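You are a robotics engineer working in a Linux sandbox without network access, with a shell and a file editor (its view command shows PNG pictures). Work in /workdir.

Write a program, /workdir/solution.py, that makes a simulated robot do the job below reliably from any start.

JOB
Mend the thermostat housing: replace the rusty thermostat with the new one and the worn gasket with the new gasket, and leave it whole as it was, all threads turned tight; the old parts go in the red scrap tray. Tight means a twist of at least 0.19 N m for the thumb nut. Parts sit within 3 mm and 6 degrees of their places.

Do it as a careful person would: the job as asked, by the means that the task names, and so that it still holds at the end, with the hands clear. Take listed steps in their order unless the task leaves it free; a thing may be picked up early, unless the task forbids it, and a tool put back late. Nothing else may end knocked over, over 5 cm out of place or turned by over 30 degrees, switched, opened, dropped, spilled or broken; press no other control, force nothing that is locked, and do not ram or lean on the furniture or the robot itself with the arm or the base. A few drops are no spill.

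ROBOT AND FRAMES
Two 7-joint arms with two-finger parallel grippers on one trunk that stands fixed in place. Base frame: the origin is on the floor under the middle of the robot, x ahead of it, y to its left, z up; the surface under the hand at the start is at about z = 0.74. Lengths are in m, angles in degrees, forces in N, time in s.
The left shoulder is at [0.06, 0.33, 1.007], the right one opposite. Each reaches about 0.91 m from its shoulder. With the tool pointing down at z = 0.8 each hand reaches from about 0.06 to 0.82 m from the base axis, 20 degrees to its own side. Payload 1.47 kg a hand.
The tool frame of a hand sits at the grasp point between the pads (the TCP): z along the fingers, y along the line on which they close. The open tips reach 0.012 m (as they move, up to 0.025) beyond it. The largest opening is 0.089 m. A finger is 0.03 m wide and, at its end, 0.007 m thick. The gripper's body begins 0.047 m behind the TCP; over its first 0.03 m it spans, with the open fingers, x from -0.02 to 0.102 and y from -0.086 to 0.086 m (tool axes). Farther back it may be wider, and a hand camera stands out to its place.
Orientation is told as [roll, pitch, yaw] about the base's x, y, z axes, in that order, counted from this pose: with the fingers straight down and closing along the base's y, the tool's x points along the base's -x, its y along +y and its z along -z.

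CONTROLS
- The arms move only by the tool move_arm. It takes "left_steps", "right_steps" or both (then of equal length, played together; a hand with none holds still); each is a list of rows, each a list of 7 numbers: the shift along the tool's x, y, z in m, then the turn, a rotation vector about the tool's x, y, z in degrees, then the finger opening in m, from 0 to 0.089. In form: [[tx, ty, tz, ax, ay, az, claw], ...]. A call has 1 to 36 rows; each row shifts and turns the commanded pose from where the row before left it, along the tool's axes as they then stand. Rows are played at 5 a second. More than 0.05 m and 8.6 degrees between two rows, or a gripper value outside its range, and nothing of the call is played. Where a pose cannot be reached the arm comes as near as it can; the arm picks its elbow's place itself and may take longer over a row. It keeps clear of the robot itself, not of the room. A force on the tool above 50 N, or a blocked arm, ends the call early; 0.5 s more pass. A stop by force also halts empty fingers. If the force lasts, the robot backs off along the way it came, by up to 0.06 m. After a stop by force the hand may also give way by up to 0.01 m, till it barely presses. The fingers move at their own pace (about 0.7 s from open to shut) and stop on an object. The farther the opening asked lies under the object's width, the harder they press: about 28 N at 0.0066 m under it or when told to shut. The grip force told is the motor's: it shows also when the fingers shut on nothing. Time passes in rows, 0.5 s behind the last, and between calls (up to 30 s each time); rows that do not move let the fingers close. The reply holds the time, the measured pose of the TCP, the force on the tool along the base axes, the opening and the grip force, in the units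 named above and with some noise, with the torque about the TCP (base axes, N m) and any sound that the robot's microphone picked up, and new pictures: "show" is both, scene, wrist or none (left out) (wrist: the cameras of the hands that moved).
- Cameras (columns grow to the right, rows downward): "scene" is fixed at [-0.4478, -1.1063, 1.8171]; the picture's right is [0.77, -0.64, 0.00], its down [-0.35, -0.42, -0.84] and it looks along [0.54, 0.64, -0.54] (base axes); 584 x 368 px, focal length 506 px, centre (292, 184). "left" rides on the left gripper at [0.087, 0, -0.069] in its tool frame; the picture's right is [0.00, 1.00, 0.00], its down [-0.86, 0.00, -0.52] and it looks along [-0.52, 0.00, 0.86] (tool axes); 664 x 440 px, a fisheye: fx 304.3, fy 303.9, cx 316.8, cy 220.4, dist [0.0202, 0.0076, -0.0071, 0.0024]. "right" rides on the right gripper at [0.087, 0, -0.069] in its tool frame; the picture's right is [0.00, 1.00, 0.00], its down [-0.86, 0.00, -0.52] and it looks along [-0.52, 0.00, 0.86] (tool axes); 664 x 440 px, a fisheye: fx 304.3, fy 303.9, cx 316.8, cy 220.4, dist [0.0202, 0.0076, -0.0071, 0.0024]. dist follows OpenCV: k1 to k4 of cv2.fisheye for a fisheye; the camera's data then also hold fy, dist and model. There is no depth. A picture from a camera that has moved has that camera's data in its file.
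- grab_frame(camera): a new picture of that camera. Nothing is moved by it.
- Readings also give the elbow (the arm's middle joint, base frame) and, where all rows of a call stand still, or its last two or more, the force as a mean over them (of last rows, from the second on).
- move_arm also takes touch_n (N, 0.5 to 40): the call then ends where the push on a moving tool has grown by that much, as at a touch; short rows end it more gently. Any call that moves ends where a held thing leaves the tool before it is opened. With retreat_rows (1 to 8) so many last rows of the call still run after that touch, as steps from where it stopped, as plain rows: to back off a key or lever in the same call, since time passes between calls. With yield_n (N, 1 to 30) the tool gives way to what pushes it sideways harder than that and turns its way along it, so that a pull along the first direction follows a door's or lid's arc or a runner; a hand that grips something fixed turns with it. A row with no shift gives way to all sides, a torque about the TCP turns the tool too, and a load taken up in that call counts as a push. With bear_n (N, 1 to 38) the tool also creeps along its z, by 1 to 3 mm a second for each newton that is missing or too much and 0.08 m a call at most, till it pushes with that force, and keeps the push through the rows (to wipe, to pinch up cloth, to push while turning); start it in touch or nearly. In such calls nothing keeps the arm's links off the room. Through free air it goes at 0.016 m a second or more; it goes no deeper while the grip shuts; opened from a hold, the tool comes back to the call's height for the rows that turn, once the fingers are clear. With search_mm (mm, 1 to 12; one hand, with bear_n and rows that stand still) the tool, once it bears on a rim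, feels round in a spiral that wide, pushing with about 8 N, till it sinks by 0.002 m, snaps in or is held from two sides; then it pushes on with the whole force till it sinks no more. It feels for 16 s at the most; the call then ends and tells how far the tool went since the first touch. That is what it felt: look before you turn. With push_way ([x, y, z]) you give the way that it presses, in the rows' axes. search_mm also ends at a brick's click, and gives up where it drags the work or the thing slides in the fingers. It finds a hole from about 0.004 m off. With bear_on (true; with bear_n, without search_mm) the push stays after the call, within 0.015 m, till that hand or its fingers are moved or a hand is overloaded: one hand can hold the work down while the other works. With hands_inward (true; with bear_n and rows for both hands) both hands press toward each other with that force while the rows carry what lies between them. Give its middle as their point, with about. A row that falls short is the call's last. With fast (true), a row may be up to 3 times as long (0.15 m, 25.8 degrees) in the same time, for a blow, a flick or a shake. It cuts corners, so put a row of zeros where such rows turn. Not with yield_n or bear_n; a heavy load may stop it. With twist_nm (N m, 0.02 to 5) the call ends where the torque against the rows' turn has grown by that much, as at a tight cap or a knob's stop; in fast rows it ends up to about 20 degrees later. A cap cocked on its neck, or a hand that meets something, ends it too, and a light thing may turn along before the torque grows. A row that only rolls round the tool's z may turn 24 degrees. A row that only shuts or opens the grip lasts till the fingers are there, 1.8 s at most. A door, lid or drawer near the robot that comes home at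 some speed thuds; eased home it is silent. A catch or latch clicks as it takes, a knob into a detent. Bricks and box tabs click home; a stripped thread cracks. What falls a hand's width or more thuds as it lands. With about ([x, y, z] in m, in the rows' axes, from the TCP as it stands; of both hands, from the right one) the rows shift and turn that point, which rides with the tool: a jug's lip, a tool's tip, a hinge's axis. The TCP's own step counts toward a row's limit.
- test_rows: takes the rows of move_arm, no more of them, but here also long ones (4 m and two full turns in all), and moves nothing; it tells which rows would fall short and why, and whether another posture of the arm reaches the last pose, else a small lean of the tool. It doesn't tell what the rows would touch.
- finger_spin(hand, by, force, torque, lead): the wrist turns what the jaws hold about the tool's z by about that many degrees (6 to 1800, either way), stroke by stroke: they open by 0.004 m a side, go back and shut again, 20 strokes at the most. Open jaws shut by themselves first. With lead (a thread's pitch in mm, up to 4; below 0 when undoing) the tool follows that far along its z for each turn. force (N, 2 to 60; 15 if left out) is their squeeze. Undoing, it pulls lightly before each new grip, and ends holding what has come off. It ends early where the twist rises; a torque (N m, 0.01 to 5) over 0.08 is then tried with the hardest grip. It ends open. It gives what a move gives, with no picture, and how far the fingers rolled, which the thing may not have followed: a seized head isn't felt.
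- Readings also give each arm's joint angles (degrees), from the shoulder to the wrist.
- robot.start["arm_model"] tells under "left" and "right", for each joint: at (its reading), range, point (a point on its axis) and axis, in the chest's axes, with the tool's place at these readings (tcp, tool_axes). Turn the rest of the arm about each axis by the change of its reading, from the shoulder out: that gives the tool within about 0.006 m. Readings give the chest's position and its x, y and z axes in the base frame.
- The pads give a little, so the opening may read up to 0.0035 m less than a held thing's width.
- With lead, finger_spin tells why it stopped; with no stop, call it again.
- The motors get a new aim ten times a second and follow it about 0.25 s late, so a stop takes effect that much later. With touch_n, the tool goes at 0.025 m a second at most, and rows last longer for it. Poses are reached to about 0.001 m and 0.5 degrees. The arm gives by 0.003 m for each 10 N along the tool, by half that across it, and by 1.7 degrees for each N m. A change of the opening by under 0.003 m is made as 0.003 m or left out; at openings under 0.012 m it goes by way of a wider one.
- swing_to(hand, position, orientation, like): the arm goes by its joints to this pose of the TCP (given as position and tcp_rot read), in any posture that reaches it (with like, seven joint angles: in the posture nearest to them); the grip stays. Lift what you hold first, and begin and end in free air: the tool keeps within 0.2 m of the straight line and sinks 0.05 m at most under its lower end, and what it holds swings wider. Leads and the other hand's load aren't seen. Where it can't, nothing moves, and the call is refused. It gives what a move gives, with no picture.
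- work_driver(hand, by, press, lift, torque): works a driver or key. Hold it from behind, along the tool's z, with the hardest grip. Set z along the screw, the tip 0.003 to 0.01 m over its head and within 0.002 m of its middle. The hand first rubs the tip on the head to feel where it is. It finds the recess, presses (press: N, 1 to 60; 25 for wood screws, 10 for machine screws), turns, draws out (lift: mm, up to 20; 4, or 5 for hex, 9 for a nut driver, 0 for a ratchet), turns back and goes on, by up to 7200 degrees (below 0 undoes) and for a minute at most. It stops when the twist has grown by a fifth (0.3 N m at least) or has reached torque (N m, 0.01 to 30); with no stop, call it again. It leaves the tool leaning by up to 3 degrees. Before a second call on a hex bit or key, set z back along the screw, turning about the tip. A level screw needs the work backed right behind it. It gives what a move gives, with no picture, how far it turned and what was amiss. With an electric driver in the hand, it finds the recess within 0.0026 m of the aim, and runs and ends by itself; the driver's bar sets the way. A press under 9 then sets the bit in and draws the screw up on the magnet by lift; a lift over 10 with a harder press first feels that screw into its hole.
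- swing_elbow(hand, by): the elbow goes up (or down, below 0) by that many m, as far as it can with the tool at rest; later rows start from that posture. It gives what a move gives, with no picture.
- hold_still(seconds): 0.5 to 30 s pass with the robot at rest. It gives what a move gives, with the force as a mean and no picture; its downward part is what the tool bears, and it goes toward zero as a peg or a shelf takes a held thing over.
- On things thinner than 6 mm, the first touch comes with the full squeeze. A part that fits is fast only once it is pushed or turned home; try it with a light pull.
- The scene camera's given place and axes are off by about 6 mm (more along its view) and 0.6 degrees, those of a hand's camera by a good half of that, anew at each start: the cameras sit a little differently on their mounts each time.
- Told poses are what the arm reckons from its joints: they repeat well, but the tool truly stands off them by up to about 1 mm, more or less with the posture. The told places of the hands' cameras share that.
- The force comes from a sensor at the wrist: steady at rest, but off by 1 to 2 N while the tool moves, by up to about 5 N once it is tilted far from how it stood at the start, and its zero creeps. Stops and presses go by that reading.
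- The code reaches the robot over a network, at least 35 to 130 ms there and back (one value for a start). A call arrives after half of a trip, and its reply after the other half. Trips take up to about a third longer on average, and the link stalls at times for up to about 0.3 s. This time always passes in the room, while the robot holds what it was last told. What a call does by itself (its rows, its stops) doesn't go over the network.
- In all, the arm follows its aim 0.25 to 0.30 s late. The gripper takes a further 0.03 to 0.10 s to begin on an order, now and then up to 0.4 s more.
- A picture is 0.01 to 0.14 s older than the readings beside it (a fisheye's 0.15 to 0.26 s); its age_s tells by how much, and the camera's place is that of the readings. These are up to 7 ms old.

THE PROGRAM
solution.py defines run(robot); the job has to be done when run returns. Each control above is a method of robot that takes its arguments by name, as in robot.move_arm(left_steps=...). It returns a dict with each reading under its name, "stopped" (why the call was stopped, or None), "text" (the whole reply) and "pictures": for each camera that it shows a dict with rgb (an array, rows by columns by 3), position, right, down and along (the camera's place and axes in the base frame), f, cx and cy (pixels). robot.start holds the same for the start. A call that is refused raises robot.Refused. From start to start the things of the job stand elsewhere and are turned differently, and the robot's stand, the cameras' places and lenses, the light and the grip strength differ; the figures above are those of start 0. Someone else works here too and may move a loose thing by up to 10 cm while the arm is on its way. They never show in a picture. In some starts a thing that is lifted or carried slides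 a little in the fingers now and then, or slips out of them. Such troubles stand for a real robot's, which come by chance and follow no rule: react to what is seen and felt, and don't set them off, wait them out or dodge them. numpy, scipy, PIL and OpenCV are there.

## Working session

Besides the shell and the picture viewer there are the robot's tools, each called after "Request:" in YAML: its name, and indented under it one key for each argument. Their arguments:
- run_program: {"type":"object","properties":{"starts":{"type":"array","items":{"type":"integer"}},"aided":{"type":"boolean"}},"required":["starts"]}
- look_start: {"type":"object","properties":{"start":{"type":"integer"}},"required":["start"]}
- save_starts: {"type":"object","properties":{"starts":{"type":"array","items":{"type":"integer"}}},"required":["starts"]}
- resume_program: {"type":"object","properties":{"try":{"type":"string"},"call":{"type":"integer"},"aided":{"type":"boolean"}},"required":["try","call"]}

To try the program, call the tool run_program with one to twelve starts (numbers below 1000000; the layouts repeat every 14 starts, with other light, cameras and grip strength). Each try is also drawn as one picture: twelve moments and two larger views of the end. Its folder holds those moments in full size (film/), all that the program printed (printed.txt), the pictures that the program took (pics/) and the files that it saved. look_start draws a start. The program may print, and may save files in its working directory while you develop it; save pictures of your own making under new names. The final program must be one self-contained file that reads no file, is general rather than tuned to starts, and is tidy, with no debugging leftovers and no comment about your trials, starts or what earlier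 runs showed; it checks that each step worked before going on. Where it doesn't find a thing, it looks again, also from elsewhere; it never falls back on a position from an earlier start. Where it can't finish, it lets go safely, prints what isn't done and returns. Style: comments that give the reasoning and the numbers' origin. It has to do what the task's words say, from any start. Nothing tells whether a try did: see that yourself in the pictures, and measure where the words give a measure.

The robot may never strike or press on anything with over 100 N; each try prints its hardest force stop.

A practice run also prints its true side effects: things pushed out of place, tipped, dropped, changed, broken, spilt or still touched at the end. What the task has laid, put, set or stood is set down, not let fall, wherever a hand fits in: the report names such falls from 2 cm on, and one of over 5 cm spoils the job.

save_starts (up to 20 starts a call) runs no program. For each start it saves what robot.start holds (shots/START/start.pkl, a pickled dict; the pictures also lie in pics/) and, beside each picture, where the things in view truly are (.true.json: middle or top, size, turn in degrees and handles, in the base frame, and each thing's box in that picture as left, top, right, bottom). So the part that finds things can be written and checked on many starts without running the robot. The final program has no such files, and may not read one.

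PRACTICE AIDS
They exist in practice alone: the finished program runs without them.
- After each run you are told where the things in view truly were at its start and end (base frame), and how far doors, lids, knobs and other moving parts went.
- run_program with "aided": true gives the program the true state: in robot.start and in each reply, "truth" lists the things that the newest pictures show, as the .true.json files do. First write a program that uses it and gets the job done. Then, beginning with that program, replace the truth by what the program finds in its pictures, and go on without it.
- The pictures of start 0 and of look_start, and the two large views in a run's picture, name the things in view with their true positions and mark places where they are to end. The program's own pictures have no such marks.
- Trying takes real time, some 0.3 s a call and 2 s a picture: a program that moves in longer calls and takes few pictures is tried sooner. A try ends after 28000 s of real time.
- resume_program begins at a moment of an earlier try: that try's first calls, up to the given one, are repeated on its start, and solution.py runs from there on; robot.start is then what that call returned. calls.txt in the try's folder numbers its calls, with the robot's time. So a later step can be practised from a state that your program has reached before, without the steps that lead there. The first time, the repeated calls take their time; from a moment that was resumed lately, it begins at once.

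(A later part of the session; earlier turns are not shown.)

```bash
cd /workdir; ls runs/002_start0 runs/002_start0/*/; head -c 7000 runs/002_start0/printed.txt; cat runs/002_start0/calls.txt | head -20
cat > dev/mont.py <<'EOF'
import sys,pickle,numpy as np,cv2
from PIL import Image
# usage: mont.py out cols scale files...
out=sys.argv[1];cols=int(sys.argv[2]);sc=float(sys.argv[3])
ims=[]
for f in sys.argv[4:]:
    im=pickle.load(open(f,'rb'))['pic']['rgb'] if f.endswith('pkl') else np.array(Image.open(f).convert('RGB'))
    im=cv2.resize(im,None,fx=sc,fy=sc,interpolation=cv2.INTER_CUBIC)
    cv2.putText(im,'/'.join(f.split('/')[-2:]),(5,18),0,0.55,(255,255,0),1)
    ims.append(im)
h=max(i.shape[0] for i in ims);w=max(i.shape[1] for i in ims)
rows=(len(ims)+cols-1)//cols
M=np.zeros((rows*h,cols*w,3),np.uint8)
for k,im in enumerate(ims): M[k//cols*h:k//cols*h+im.shape[0],k%cols*w:k%cols*w+im.shape[1]]=im
Image.fromarray(M).save(out)
EOF
cd runs/002_start0; python3 ../../dev/mont.py /tmp/a.png 2 1.4 a0.pkl card1.pkl card2.pkl card3.pkl; python3 -c "
from PIL import Image
Image.open('/tmp/a.png').rotate(180).save('/tmp/a.png')"
```

```text
runs/002_start0:
a0.pkl
blk.pkl
calls.txt
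card1.pkl
card2.pkl
card3.pkl
film
film.png
g1.pkl
g2.pkl
g3.pkl
h1.pkl
h2.pkl
h3.pkl
h4.pkl
h5.pkl
pics
printed.txt
rb.pkl
solution.py
t1.pkl
t2.pkl
t3.pkl

runs/002_start0/film/:
00_0s.png
01_5s.png
02_5s.png
03_12s.png
04_17s.png
05_24s.png
06_24s.png
07_30s.png
08_36s.png
09_41s.png
10_41s.png
11_41s.png

runs/002_start0/pics/:
000_left.json
000_left.png
000_right.json
000_right.png
000_scene.json
000_scene.png
003_right.json
003_right.png
006_right.json
006_right.png
008_right.json
008_right.png
010_right.json
010_right.png
013_right.json
013_right.png
015_right.json
015_right.png
019_right.json
019_right.png
023_right.json
023_right.png
025_right.json
025_right.png
028_right.json
028_right.png
031_right.json
031_right.png
033_right.json
033_right.png
037_right.json
037_right.png
040_right.json
040_right.png
043_right.json
043_right.png
045_right.json
045_right.png
047_right.json
047_right.png
[{'name': 'new thermostat', 'centre': [0.439, -0.057, 0.763], 'size': [0.054, 0.054, 0.047], 'yaw': 178.0, 'tilt': 0, 'foot_top_z': [0.74, 0.787]}, {'name': 'new gasket', 'centre': [0.487, -0.345, 0.746], 'size': [0.138, 0.112, 0.012], 'yaw': -150.0, 'tilt': 0, 'foot_top_z': [0.74, 0.752]}, {'name': 'water outlet', 'centre': [0.65, 0.12, 0.855], 'size': [0.138, 0.085, 0.095], 'yaw': -90.0, 'tilt': 0, 'foot_top_z': [0.808, 0.903]}, {'name': 'thumb nut', 'centre': [0.645, 0.174, 0.834], 'size': [0.026, 0.026, 0.032], 'yaw': -90.0, 'tilt': 0, 'foot_top_z': [0.818, 0.85]}, {'name': 'thumb nut', 'centre': [0.645, 0.066, 0.834], 'size': [0.026, 0.026, 0.032], 'yaw': -90.0, 'tilt': 0, 'foot_top_z': [0.818, 0.85]}, {'name': 'worn gasket', 'centre': [0.645, 0.12, 0.81], 'size': [0.138, 0.112, 0.012], 'yaw': -90.0, 'tilt': 0, 'foot_top_z': [0.804, 0.816]}, {'name': 'red scrap tray', 'top':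 [0.567, 0.419, 0.744], 'size': [0.214, 0.144], 'yaw': -60.0}, {'name': 'red scrap tray', 'centre': [0.567, 0.419, 0.752], 'size': [0.22, 0.15, 0.024], 'yaw': -60.0, 'tilt': 0, 'foot_top_z': [0.74, 0.764]}, {'name': 'ribbed board', 'centre': [0.499, -0.25, 0.748], 'size': [0.09, 0.084, 0.016], 'yaw': -69.0, 'tilt': 0, 'foot_top_z': [0.74, 0.756]}, {'name': 'drilled block', 'centre': [0.625, -0.09, 0.756], 'size': [0.124, 0.064, 0.032], 'yaw': -90.0, 'tilt': 0, 'foot_top_z': [0.74, 0.772]}]
go left [0.35 0.45 1.1 ] [ 0.  -0.1  0.1] -> [0.3499, 0.4503, 1.0996] [-0.1, -0.1, 0.0] F [-0.1, -0.2, -0.1] w 0.0889 None J [58.7, -58.8, -42.9, 120.4, -37.2, 106.0, -158.9]
t: 1.8
left_position: [0.3499, 0.4503, 1.0996]
left_tcp_rot: [-0.1, -0.1, 0.0]
left_force: [-0.1, -0.2, -0.1]
left_torque: [0.03, -0.02, 0.0]
left_width: 0.0889
left_gripper_force: 0.1
left_joint angles: [58.7, -58.8, -42.9, 120.4, -37.2, 106.0, -158.9]
left_elbow: [-0.0301, 0.5459, 1.1921]
right_position: [0.3853, -0.0703, 1.1323]
right_tcp_rot: [0.0, 0.0, 0.0]
right_force: [0.0, 0.0, 0.0]
right_torque: [-0.01, -0.01, 0.0]
right_width: 0.0889
right_gripper_force: 0.2
right_joint angles: [38.0, -10.7, 0.5, 101.2, 0.1, 89.5, -141.5]
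right_elbow: [0.057, -0.3309, 1.3051]
left joints allow a turn about the tool's z of: [60.0, -360.0]
chest position: [-0.0001, -0.0002, 1.0069]
chest axes: [[1.0, 0.0001, 0.0], [-0.0001, 1.0, 0.0001], [0.0, -0.0001, 1.0]]
go right [0.62 0.12 1.05] [0. 0. 0.] -> [0.5642, 0.0751, 1.069] [0.1, -0.1, 0.1] F [-0.8, 0.4, 0.6] w 0.0889 None J [38.6, 52.6, 1.1, 20.8, -0.9, 106.5, -141.1]
taken
dict_keys(['stopped', 'text', 'taken', 'truth', 'pictures'])
go right [0.75 0.05 1.02] [  0. -25.   0.] -> [0.6555, 0.0608, 1.0439] [0.1, -12.6, 0.0] F [-0.1, 0.7, 0.1] w 0.0889 None J [36.5, 55.3, -3.2, 23.9, -4.4, 90.4, -145.5]
go right [0.78 0.15 1.  ] [  0. -25.   0.] -> [0.6577, 0.0625, 1.0418] [0.1, -13.3, -0.1] F [-0.1, 0.3, -0.2] w 0.0889 None J [36.9, 53.5, -3.8, 27.8, -4.4, 87.8, -145.3]
go right [0.78 0.02 0.96] [  0. -25.   0.] -> [0.7554, 0.0271, 0.9746] [0.2, -22.8, 0.0] F [-0.3, 0.2, 0.3] w 0.0889 None J [31.4, 66.7, -6.1, 19.2, -5.5, 74.3, -149.5]
go right [0.66 0.12 1.  ] [0. 0. 0.] -> [0.7508, 0.0299, 0.9751] [0.1, -22.1, 0.0] F [0.0, 0.1, -0.1] w 0.0889 None J [31.9, 64.9, -6.2, 22.1, -5.4, 73.8, -149.2]
go right [0.645 0.12  0.93 ] [0. 0. 0.] -> [0.7402, 0.0364, 0.9703] [0.3, -20.2, -0.1] F [-0.3, 0.6, 0.1] w 0.0889 None J [33.0, 63.5, -7.7, 24.8, -3.1, 74.2, -149.0]
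go right [0.68 0.12 0.96] [ 0. 30.  0.] -> [0.7389, 0.0364, 0.9709] [0.7, -19.9, -0.2] F [0.0, 0.2, 0.0] w 0.0889 None J [33.0, 62.1, -7.4, 27.2, -3.0, 73.3, -149.0]
go right [0.55 0.12 0.96] [0. 0. 0.] -> [0.5503, 0.1189, 0.9596] [-0.2, -0.2, 0.1] F [0.2, -0.4, -0.1] w 0.0889 None J [45.4, 43.1, -5.3, 56.3, 3.4, 80.8, -139.1]
go right [0.55 0.12 0.84] [  0. -25.   0.] -> [0.5491, 0.1202, 0.8389] [0.0, -24.8, -0.2] F [-0.3, 0.3, -0.4] w 0.0889 None J [61.0, 36.6, -17.4, 96.0, -14.9, 32.8, -120.0]
go right [0.55 0.12 0.96] [0. 0. 0.] -> [0.5499, 0.1206, 0.9597] [0.0, -0.1, 0.2] F [-0.3, 0.4, -0.3] w 0.0889 None J [45.0, 43.3, -4.3, 55.9, 3.0, 80.8, -138.9]
go right [0.645 0.05  0.94 ] [ 0.  0. 90.] -> [0.6057, 0.078, 0.949] [0.3, 0.1, 51.9] F [-0.1, 0.4, 0.6] w 0.0889 None J [12.6, 71.7, 90.2, 42.3, -77.3, 103.6, -175.4]
go right [0.645 0.    0.85 ] [ -0. -25.  90.] -> [0.609, 0.0711, 0.9401] [0.7, -2.4, 55.4] F [-0.4, 0.2, 0.5] w 0.0889 None J [6.5, 79.0, 104.6, 51.9, -89.6, 105.8, -175.4]
go right [ 0.6  -0.05  0.95] [0. 0. 0.] -> [0.5994, -0.0494, 0.9497] [-0.1, -0.2, 0.0] F [-0.2, 0.3, 0.2] w 0.0889 None J [-16.6, 80.7, 108.9, 76.9, -85.1, 110.3, -117.4]
go right [ 0.625 -0.09   0.83 ] [0. 0. 0.] -> [0.6245, -0.0911, 0.83] [0.0, 0.3, -0.1] F [-0.5, -0.1, -0.2] w 0.0889 None J [-24.5, 91.3, 101.9, 84.0, -92.3, 101.9, -120.7]
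go right [ 0.439 -0.057  0.83 ] [0. 0. 0.] -> [0.4388, -0.057, 0.8298] [0.0, -0.1, -0.2] F [-0.2, -0.3, -0.1] w 0.0889 None J [-35.3, 95.1, 102.9, 121.0, -87.8, 103.6, -94.5]
go right [ 0.42  -0.057  0.8  ] [  0. -35.   0.] -> [0.4202, -0.0564, 0.7999] [-0.2, -35.1, 0.3] F [-0.6, 0.5, -0.2] w 0.0889 None J [-40.5, 88.2, 90.8, 147.0, -122.2, 98.5, -76.0]
go right [ 0.439 -0.057  0.85 ] [0. 0. 0.] -> [0.4393, -0.0573, 0.8501] [0.0, 0.1, 0.0] F [-0.3, 0.2, -0.1] w 0.0889 None J [-34.6, 93.7, 105.3, 119.9, -85.4, 105.0, -94.6]
go right [ 0.439 -0.075  0.8  ] [  0. -35.  90.] -> [0.4395, -0.0711, 0.81] [5.3, -28.4, 69.1] F [-0.4, 0.1, -0.3] w 0.0889 None J [-62.5, 91.3, 87.4, 138.2, -90.4, 60.5, -175.3]
go right [ 0.439 -0.057  0.87 ] [0. 0. 0.] -> [0.439, -0.0569, 0.8706] [0.2, 0.2, -0.1] F [-0.1, 0.1, -0.1] w 0.0889 None J [-39.2, 69.2, 96.8, 120.0, -68.4, 85.2, -98.8]
go right [ 0.487 -0.345  0.83 ] [0. 0. 0.] -> [0.4861, -0.3455, 0.8309] [0.1, -0.1, 0.2] F [-0.6, 0.1, 0.0] w 0.0889 None J [-82.6, 78.1, 96.9, 130.0, -76.5, 87.4, -132.3]
go right [ 0.53  -0.345  0.83 ] [ 0. 30.  0.] -> [0.5309, -0.3447, 0.8299] [-0.2, 30.1, -0.2] F [-0.7, 0.2, 0.7] w 0.0889 None J [-52.0, 75.3, 85.3, 87.4, -57.6, 110.8, -142.8]
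go right [ 0.47  -0.345  0.8  ] [  0. -35.   0.] -> [0.4694, -0.3444, 0.7997] [-0.5, -35.0, 0.1] F [-0.2, 0.2, 0.0] w 0.0889 None J [-106.9, 83.3, 84.0, 158.2, -123.9, 61.9, -118.8]
go right [ 0.499 -0.25   0.83 ] [0. 0. 0.] -> [0.4993, -0.2507, 0.8305] [0.0, 0.0, -0.2] F [-0.3, -0.1, 0.1] w 0.0889 None J [-67.1, 76.5, 95.4, 125.8, -75.9, 86.4, -120.9]
go right [ 0.499 -0.25   0.95 ] [0. 0. 0.] -> [0.499, -0.2503, 0.9499] [0.3, -0.1, 0.4] F [0.1, -0.2, -0.1] w 0.0889 None J [-66.2, 70.7, 109.4, 117.9, -63.6, 96.8, -123.6]
1 1.8 s move_arm
2 4.0 s move_arm
3 4.0 s grab_frame
4 5.2 s move_arm
5 5.3 s grab_frame
6 6.1 s move_arm
7 6.1 s grab_frame
8 7.7 s move_arm
9 7.7 s grab_frame
10 8.5 s move_arm
11 9.3 s move_arm
12 9.4 s grab_frame
13 10.2 s move_arm
14 10.2 s grab_frame
15 12.0 s move_arm
16 13.6 s move_arm
17 13.6 s grab_frame
18 15.0 s move_arm
19 17.4 s move_arm
20 17.5 s grab_frame
```

View /tmp/a.png

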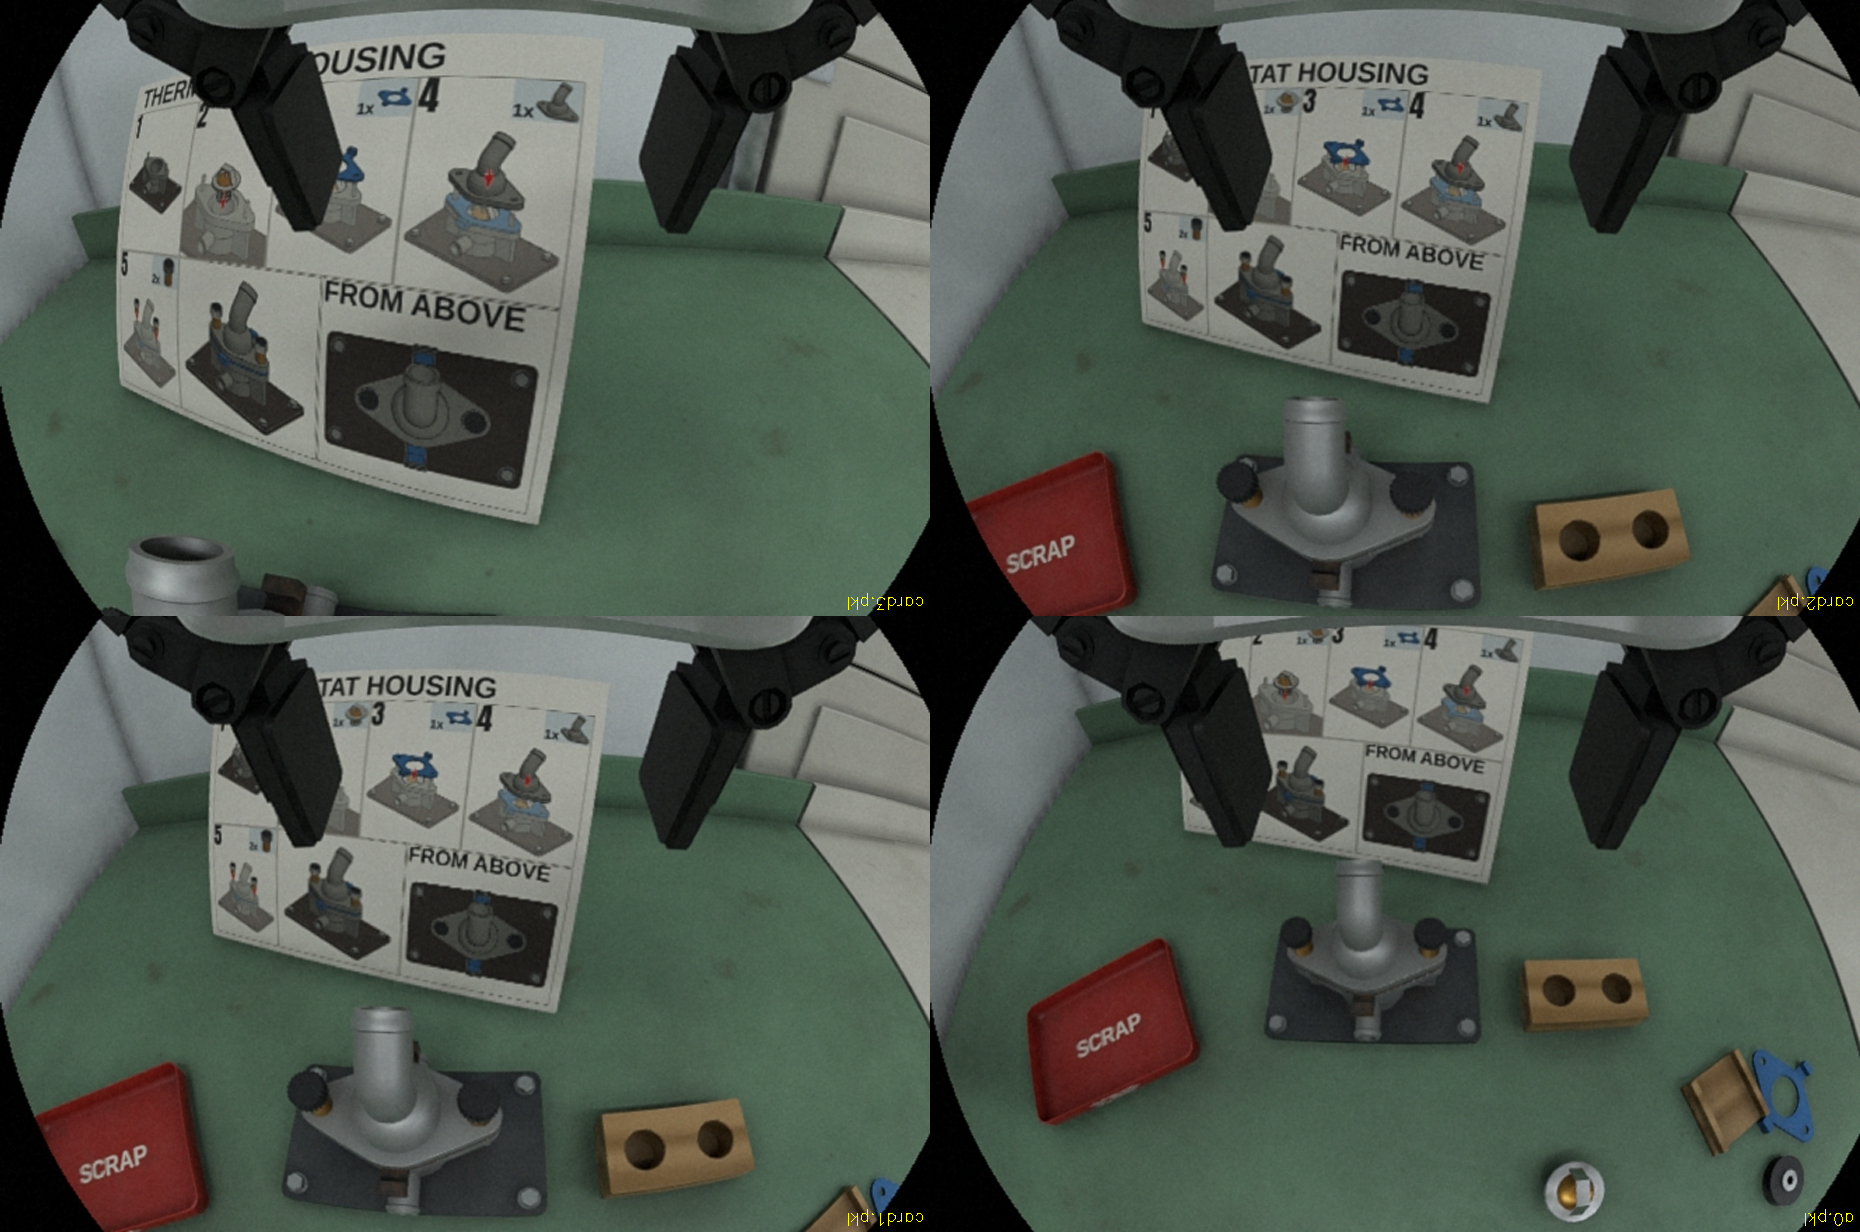

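```bash
cd /workdir/runs/002_start0; python3 ../../dev/mont.py /tmp/a.png 2 1.4 h3.pkl h4.pkl h5.pkl blk.pkl;  python3 ../../dev/mont.py /tmp/b.png 2 1.4 t1.pkl t2.pkl t3.pkl rb.pkl; python3 ../../dev/mont.py /tmp/c.png 2 1.4 g1.pkl g2.pkl g3.pkl
```

```text
(no output)
```

View /tmp/a.png

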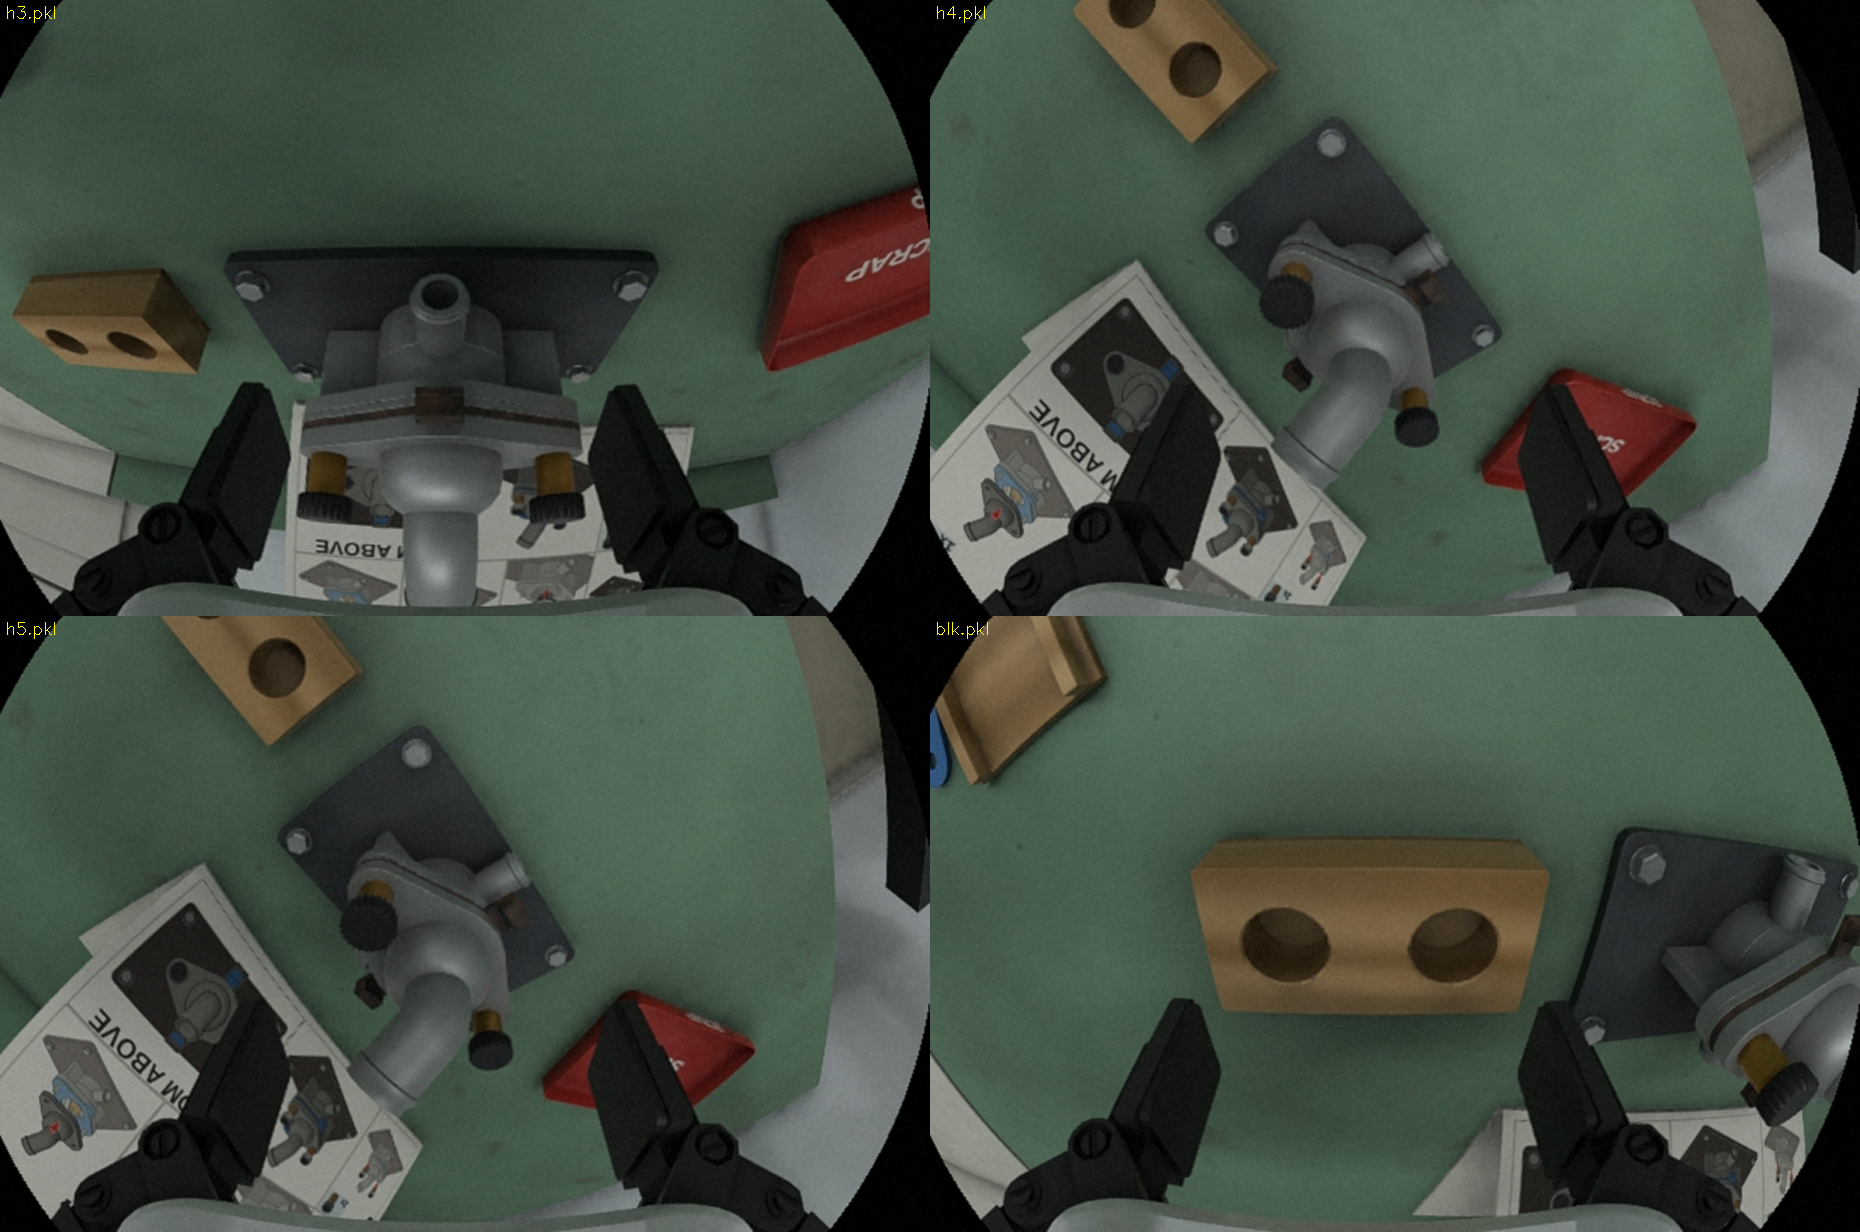

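View /tmp/b.png

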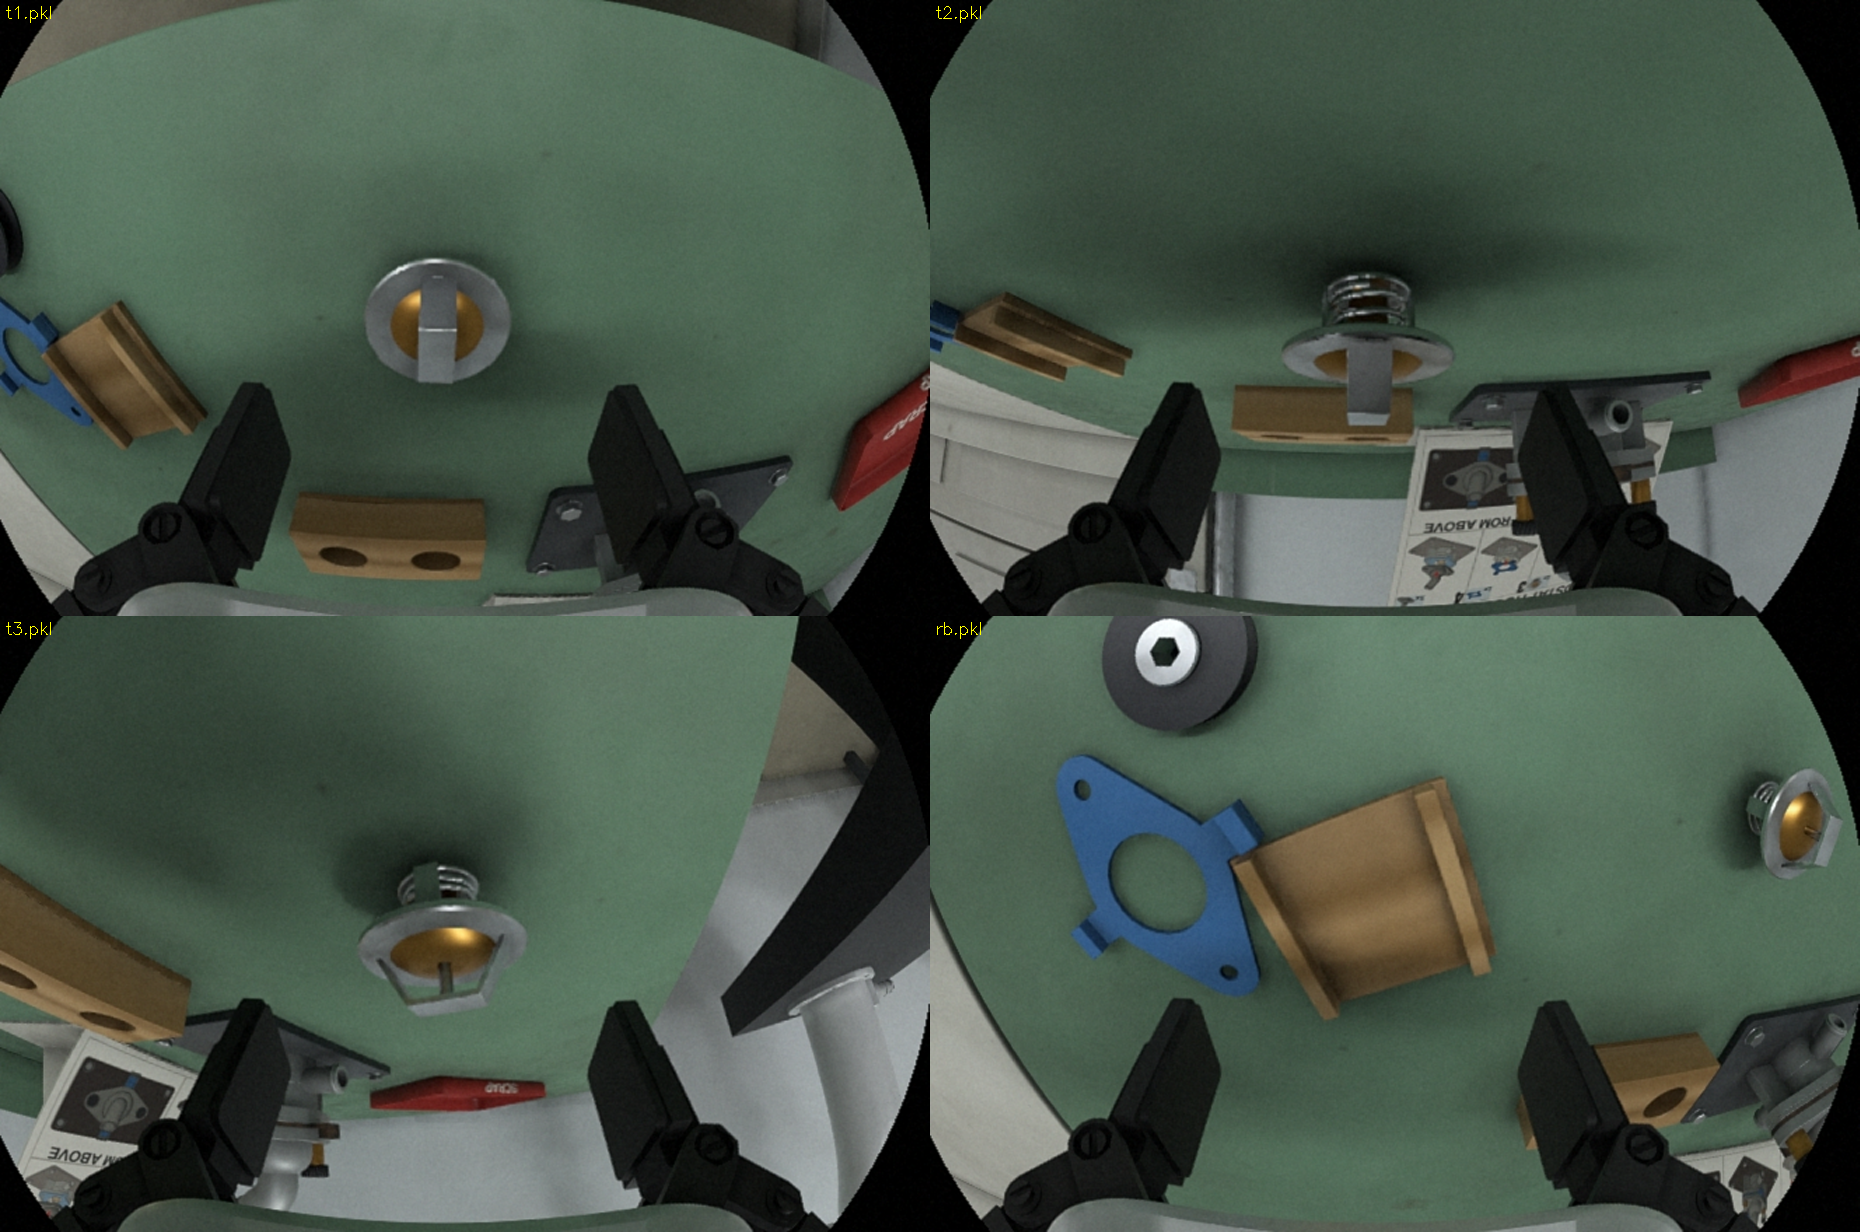

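View /tmp/c.png

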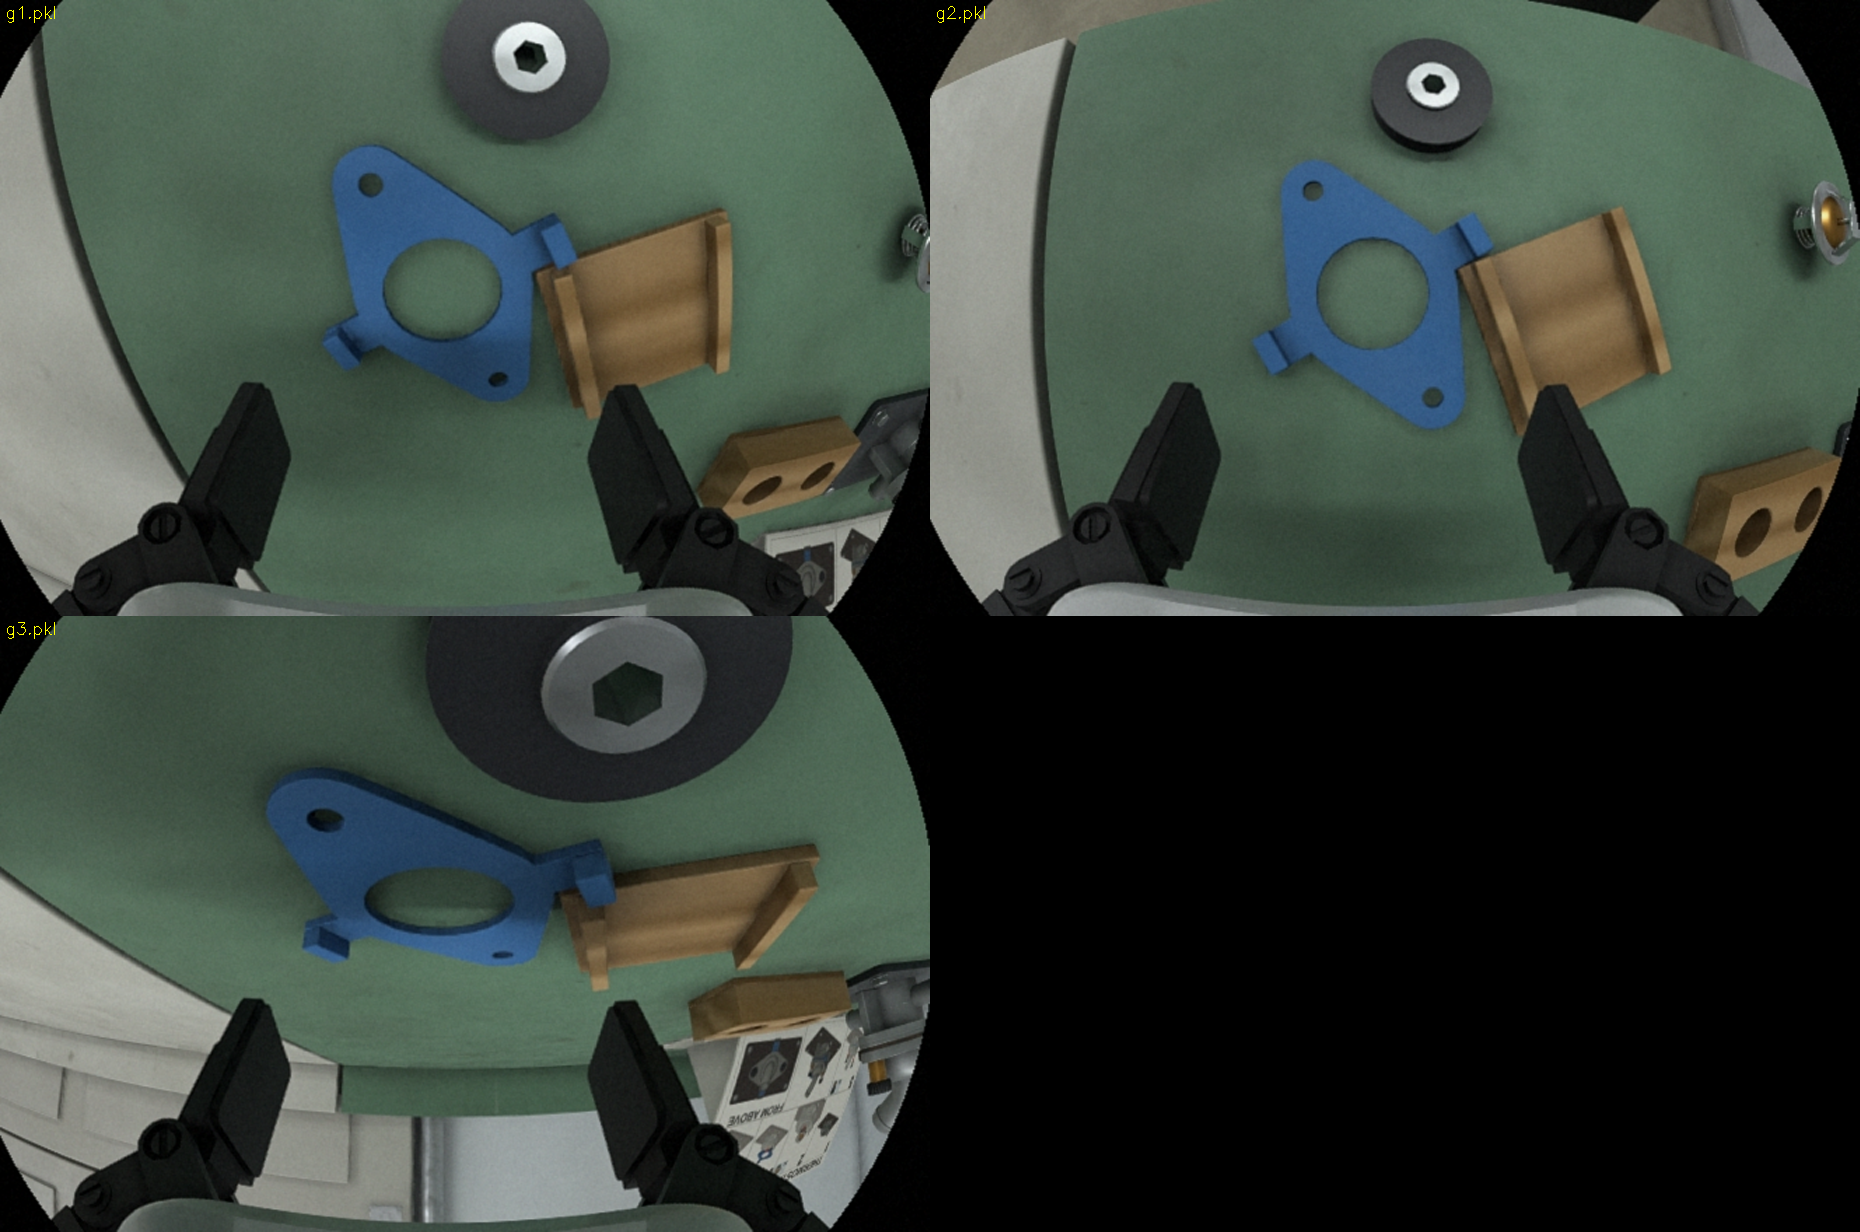

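```bash
cd /workdir; cat > dev/geo.py <<'EOF'
import numpy as np, cv2, pickle, json
from PIL import Image
from scipy.spatial.transform import Rotation as Rot
class Cam:
    def __init__(s,pic):
        s.rgb=pic['rgb']; s.p=np.array(pic['position'],float)
        s.R=np.array([pic['right'],pic['down'],pic['along']],float).T
        u,_,vt=np.linalg.svd(s.R); s.R=u@vt
        s.f=pic['f']; s.fy=pic.get('fy',s.f); s.cx=pic['cx']; s.cy=pic['cy']; s.k=pic.get('dist')
    def proj(s,P):
        Q=(np.asarray(P,float)-s.p)@s.R
        if s.k is None:
            return np.stack([s.cx+s.f*Q[...,0]/Q[...,2],s.cy+s.fy*Q[...,1]/Q[...,2]],-1)
        r=np.hypot(Q[...,0],Q[...,1])+1e-12; t=np.arctan2(r,Q[...,2]); k=s.k;t2=t*t
        td=t*(1+t2*(k[0]+t2*(k[1]+t2*(k[2]+t2*k[3]))))
        return np.stack([s.cx+s.f*td*Q[...,0]/r,s.cy+s.fy*td*Q[...,1]/r],-1)
    def ray(s,uv):
        uv=np.asarray(uv,float); x=(uv[...,0]-s.cx)/s.f; y=(uv[...,1]-s.cy)/s.fy
        if s.k is None:
            d=np.stack([x,y,np.ones_like(x)],-1); d/=np.linalg.norm(d,axis=-1,keepdims=True)
        else:
            td=np.hypot(x,y)+1e-12; t=td.copy();k=s.k
            for _ in range(8):
                t2=t*t; t=td/(1+t2*(k[0]+t2*(k[1]+t2*(k[2]+t2*k[3]))))
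            d=np.stack([np.sin(t)*x/td,np.sin(t)*y/td,np.cos(t)],-1)
        return d@s.R.T
    def hit(s,uv,z):
        d=s.ray(uv); return s.p+d*((z-s.p[2])/d[...,2])[...,None]
    def ortho(s,c,z,half,res,e1=(0,-1,0),e2=(-1,0,0)):
        n=int(round(half/res)); g=np.arange(-n,n+1)*res
        P=np.array([c[0],c[1],z])+g[None,:,None]*np.array(e1,float)+g[:,None,None]*np.array(e2,float)
        uv=s.proj(P).astype(np.float32)
        return cv2.remap(s.rgb,uv[...,0],uv[...,1],cv2.INTER_CUBIC)
def load(f):
    if f.endswith('pkl'): return Cam(pickle.load(open(f,'rb'))['pic'])
    d=json.load(open(f[:-4]+'.json')); d['rgb']=np.array(Image.open(f).convert('RGB')); return Cam(d)
def grid(im,res,step=0.01,gain=1.0):
    im=np.clip(im.astype(float)*gain,0,255).astype(np.uint8); n=im.shape[0]//2; o=im.copy()
    k=0
    while k*step/res<=n:
        for sg in(1,-1):
            x=int(round(n+sg*k*step/res)); col=(255,255,0) if k%5 else (255,0,0)
            cv2.line(o,(x,0),(x,2*n),col,1); cv2.line(o,(0,x),(2*n,x),col,1)
        k+=1
    return cv2.addWeighted(im,0.75,o,0.25,0)
def tri(cams,uvs):
    A=np.zeros((3,3));b=np.zeros(3)
    for c,uv in zip(cams,uvs):
        d=c.ray(np.array(uv,float)); M=np.eye(3)-np.outer(d,d); A+=M; b+=M@c.p
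    return np.linalg.solve(A,b)
def save(f,im): Image.fromarray(im).save(f)
EOF
cd dev; python3 -c "
from geo import *
d='../runs/002_start0/'
a=np.radians(-150); e1=np.array([np.cos(a),np.sin(a),0]); e2=np.array([np.sin(a),-np.cos(a),0])
res=0.00018
ims=[grid(load(d+f+'.pkl').ortho((0.487,-0.345),z,0.08,res,e1,e2),res,gain=1.5) for f,z in (('g2',0.744),('g2',0.752),('g1',0.744),('g3',0.744))]
save('/tmp/a.png',np.vstack([np.hstack(ims[:2]),np.hstack(ims[2:])]))
"
```

```text
(no output)
```

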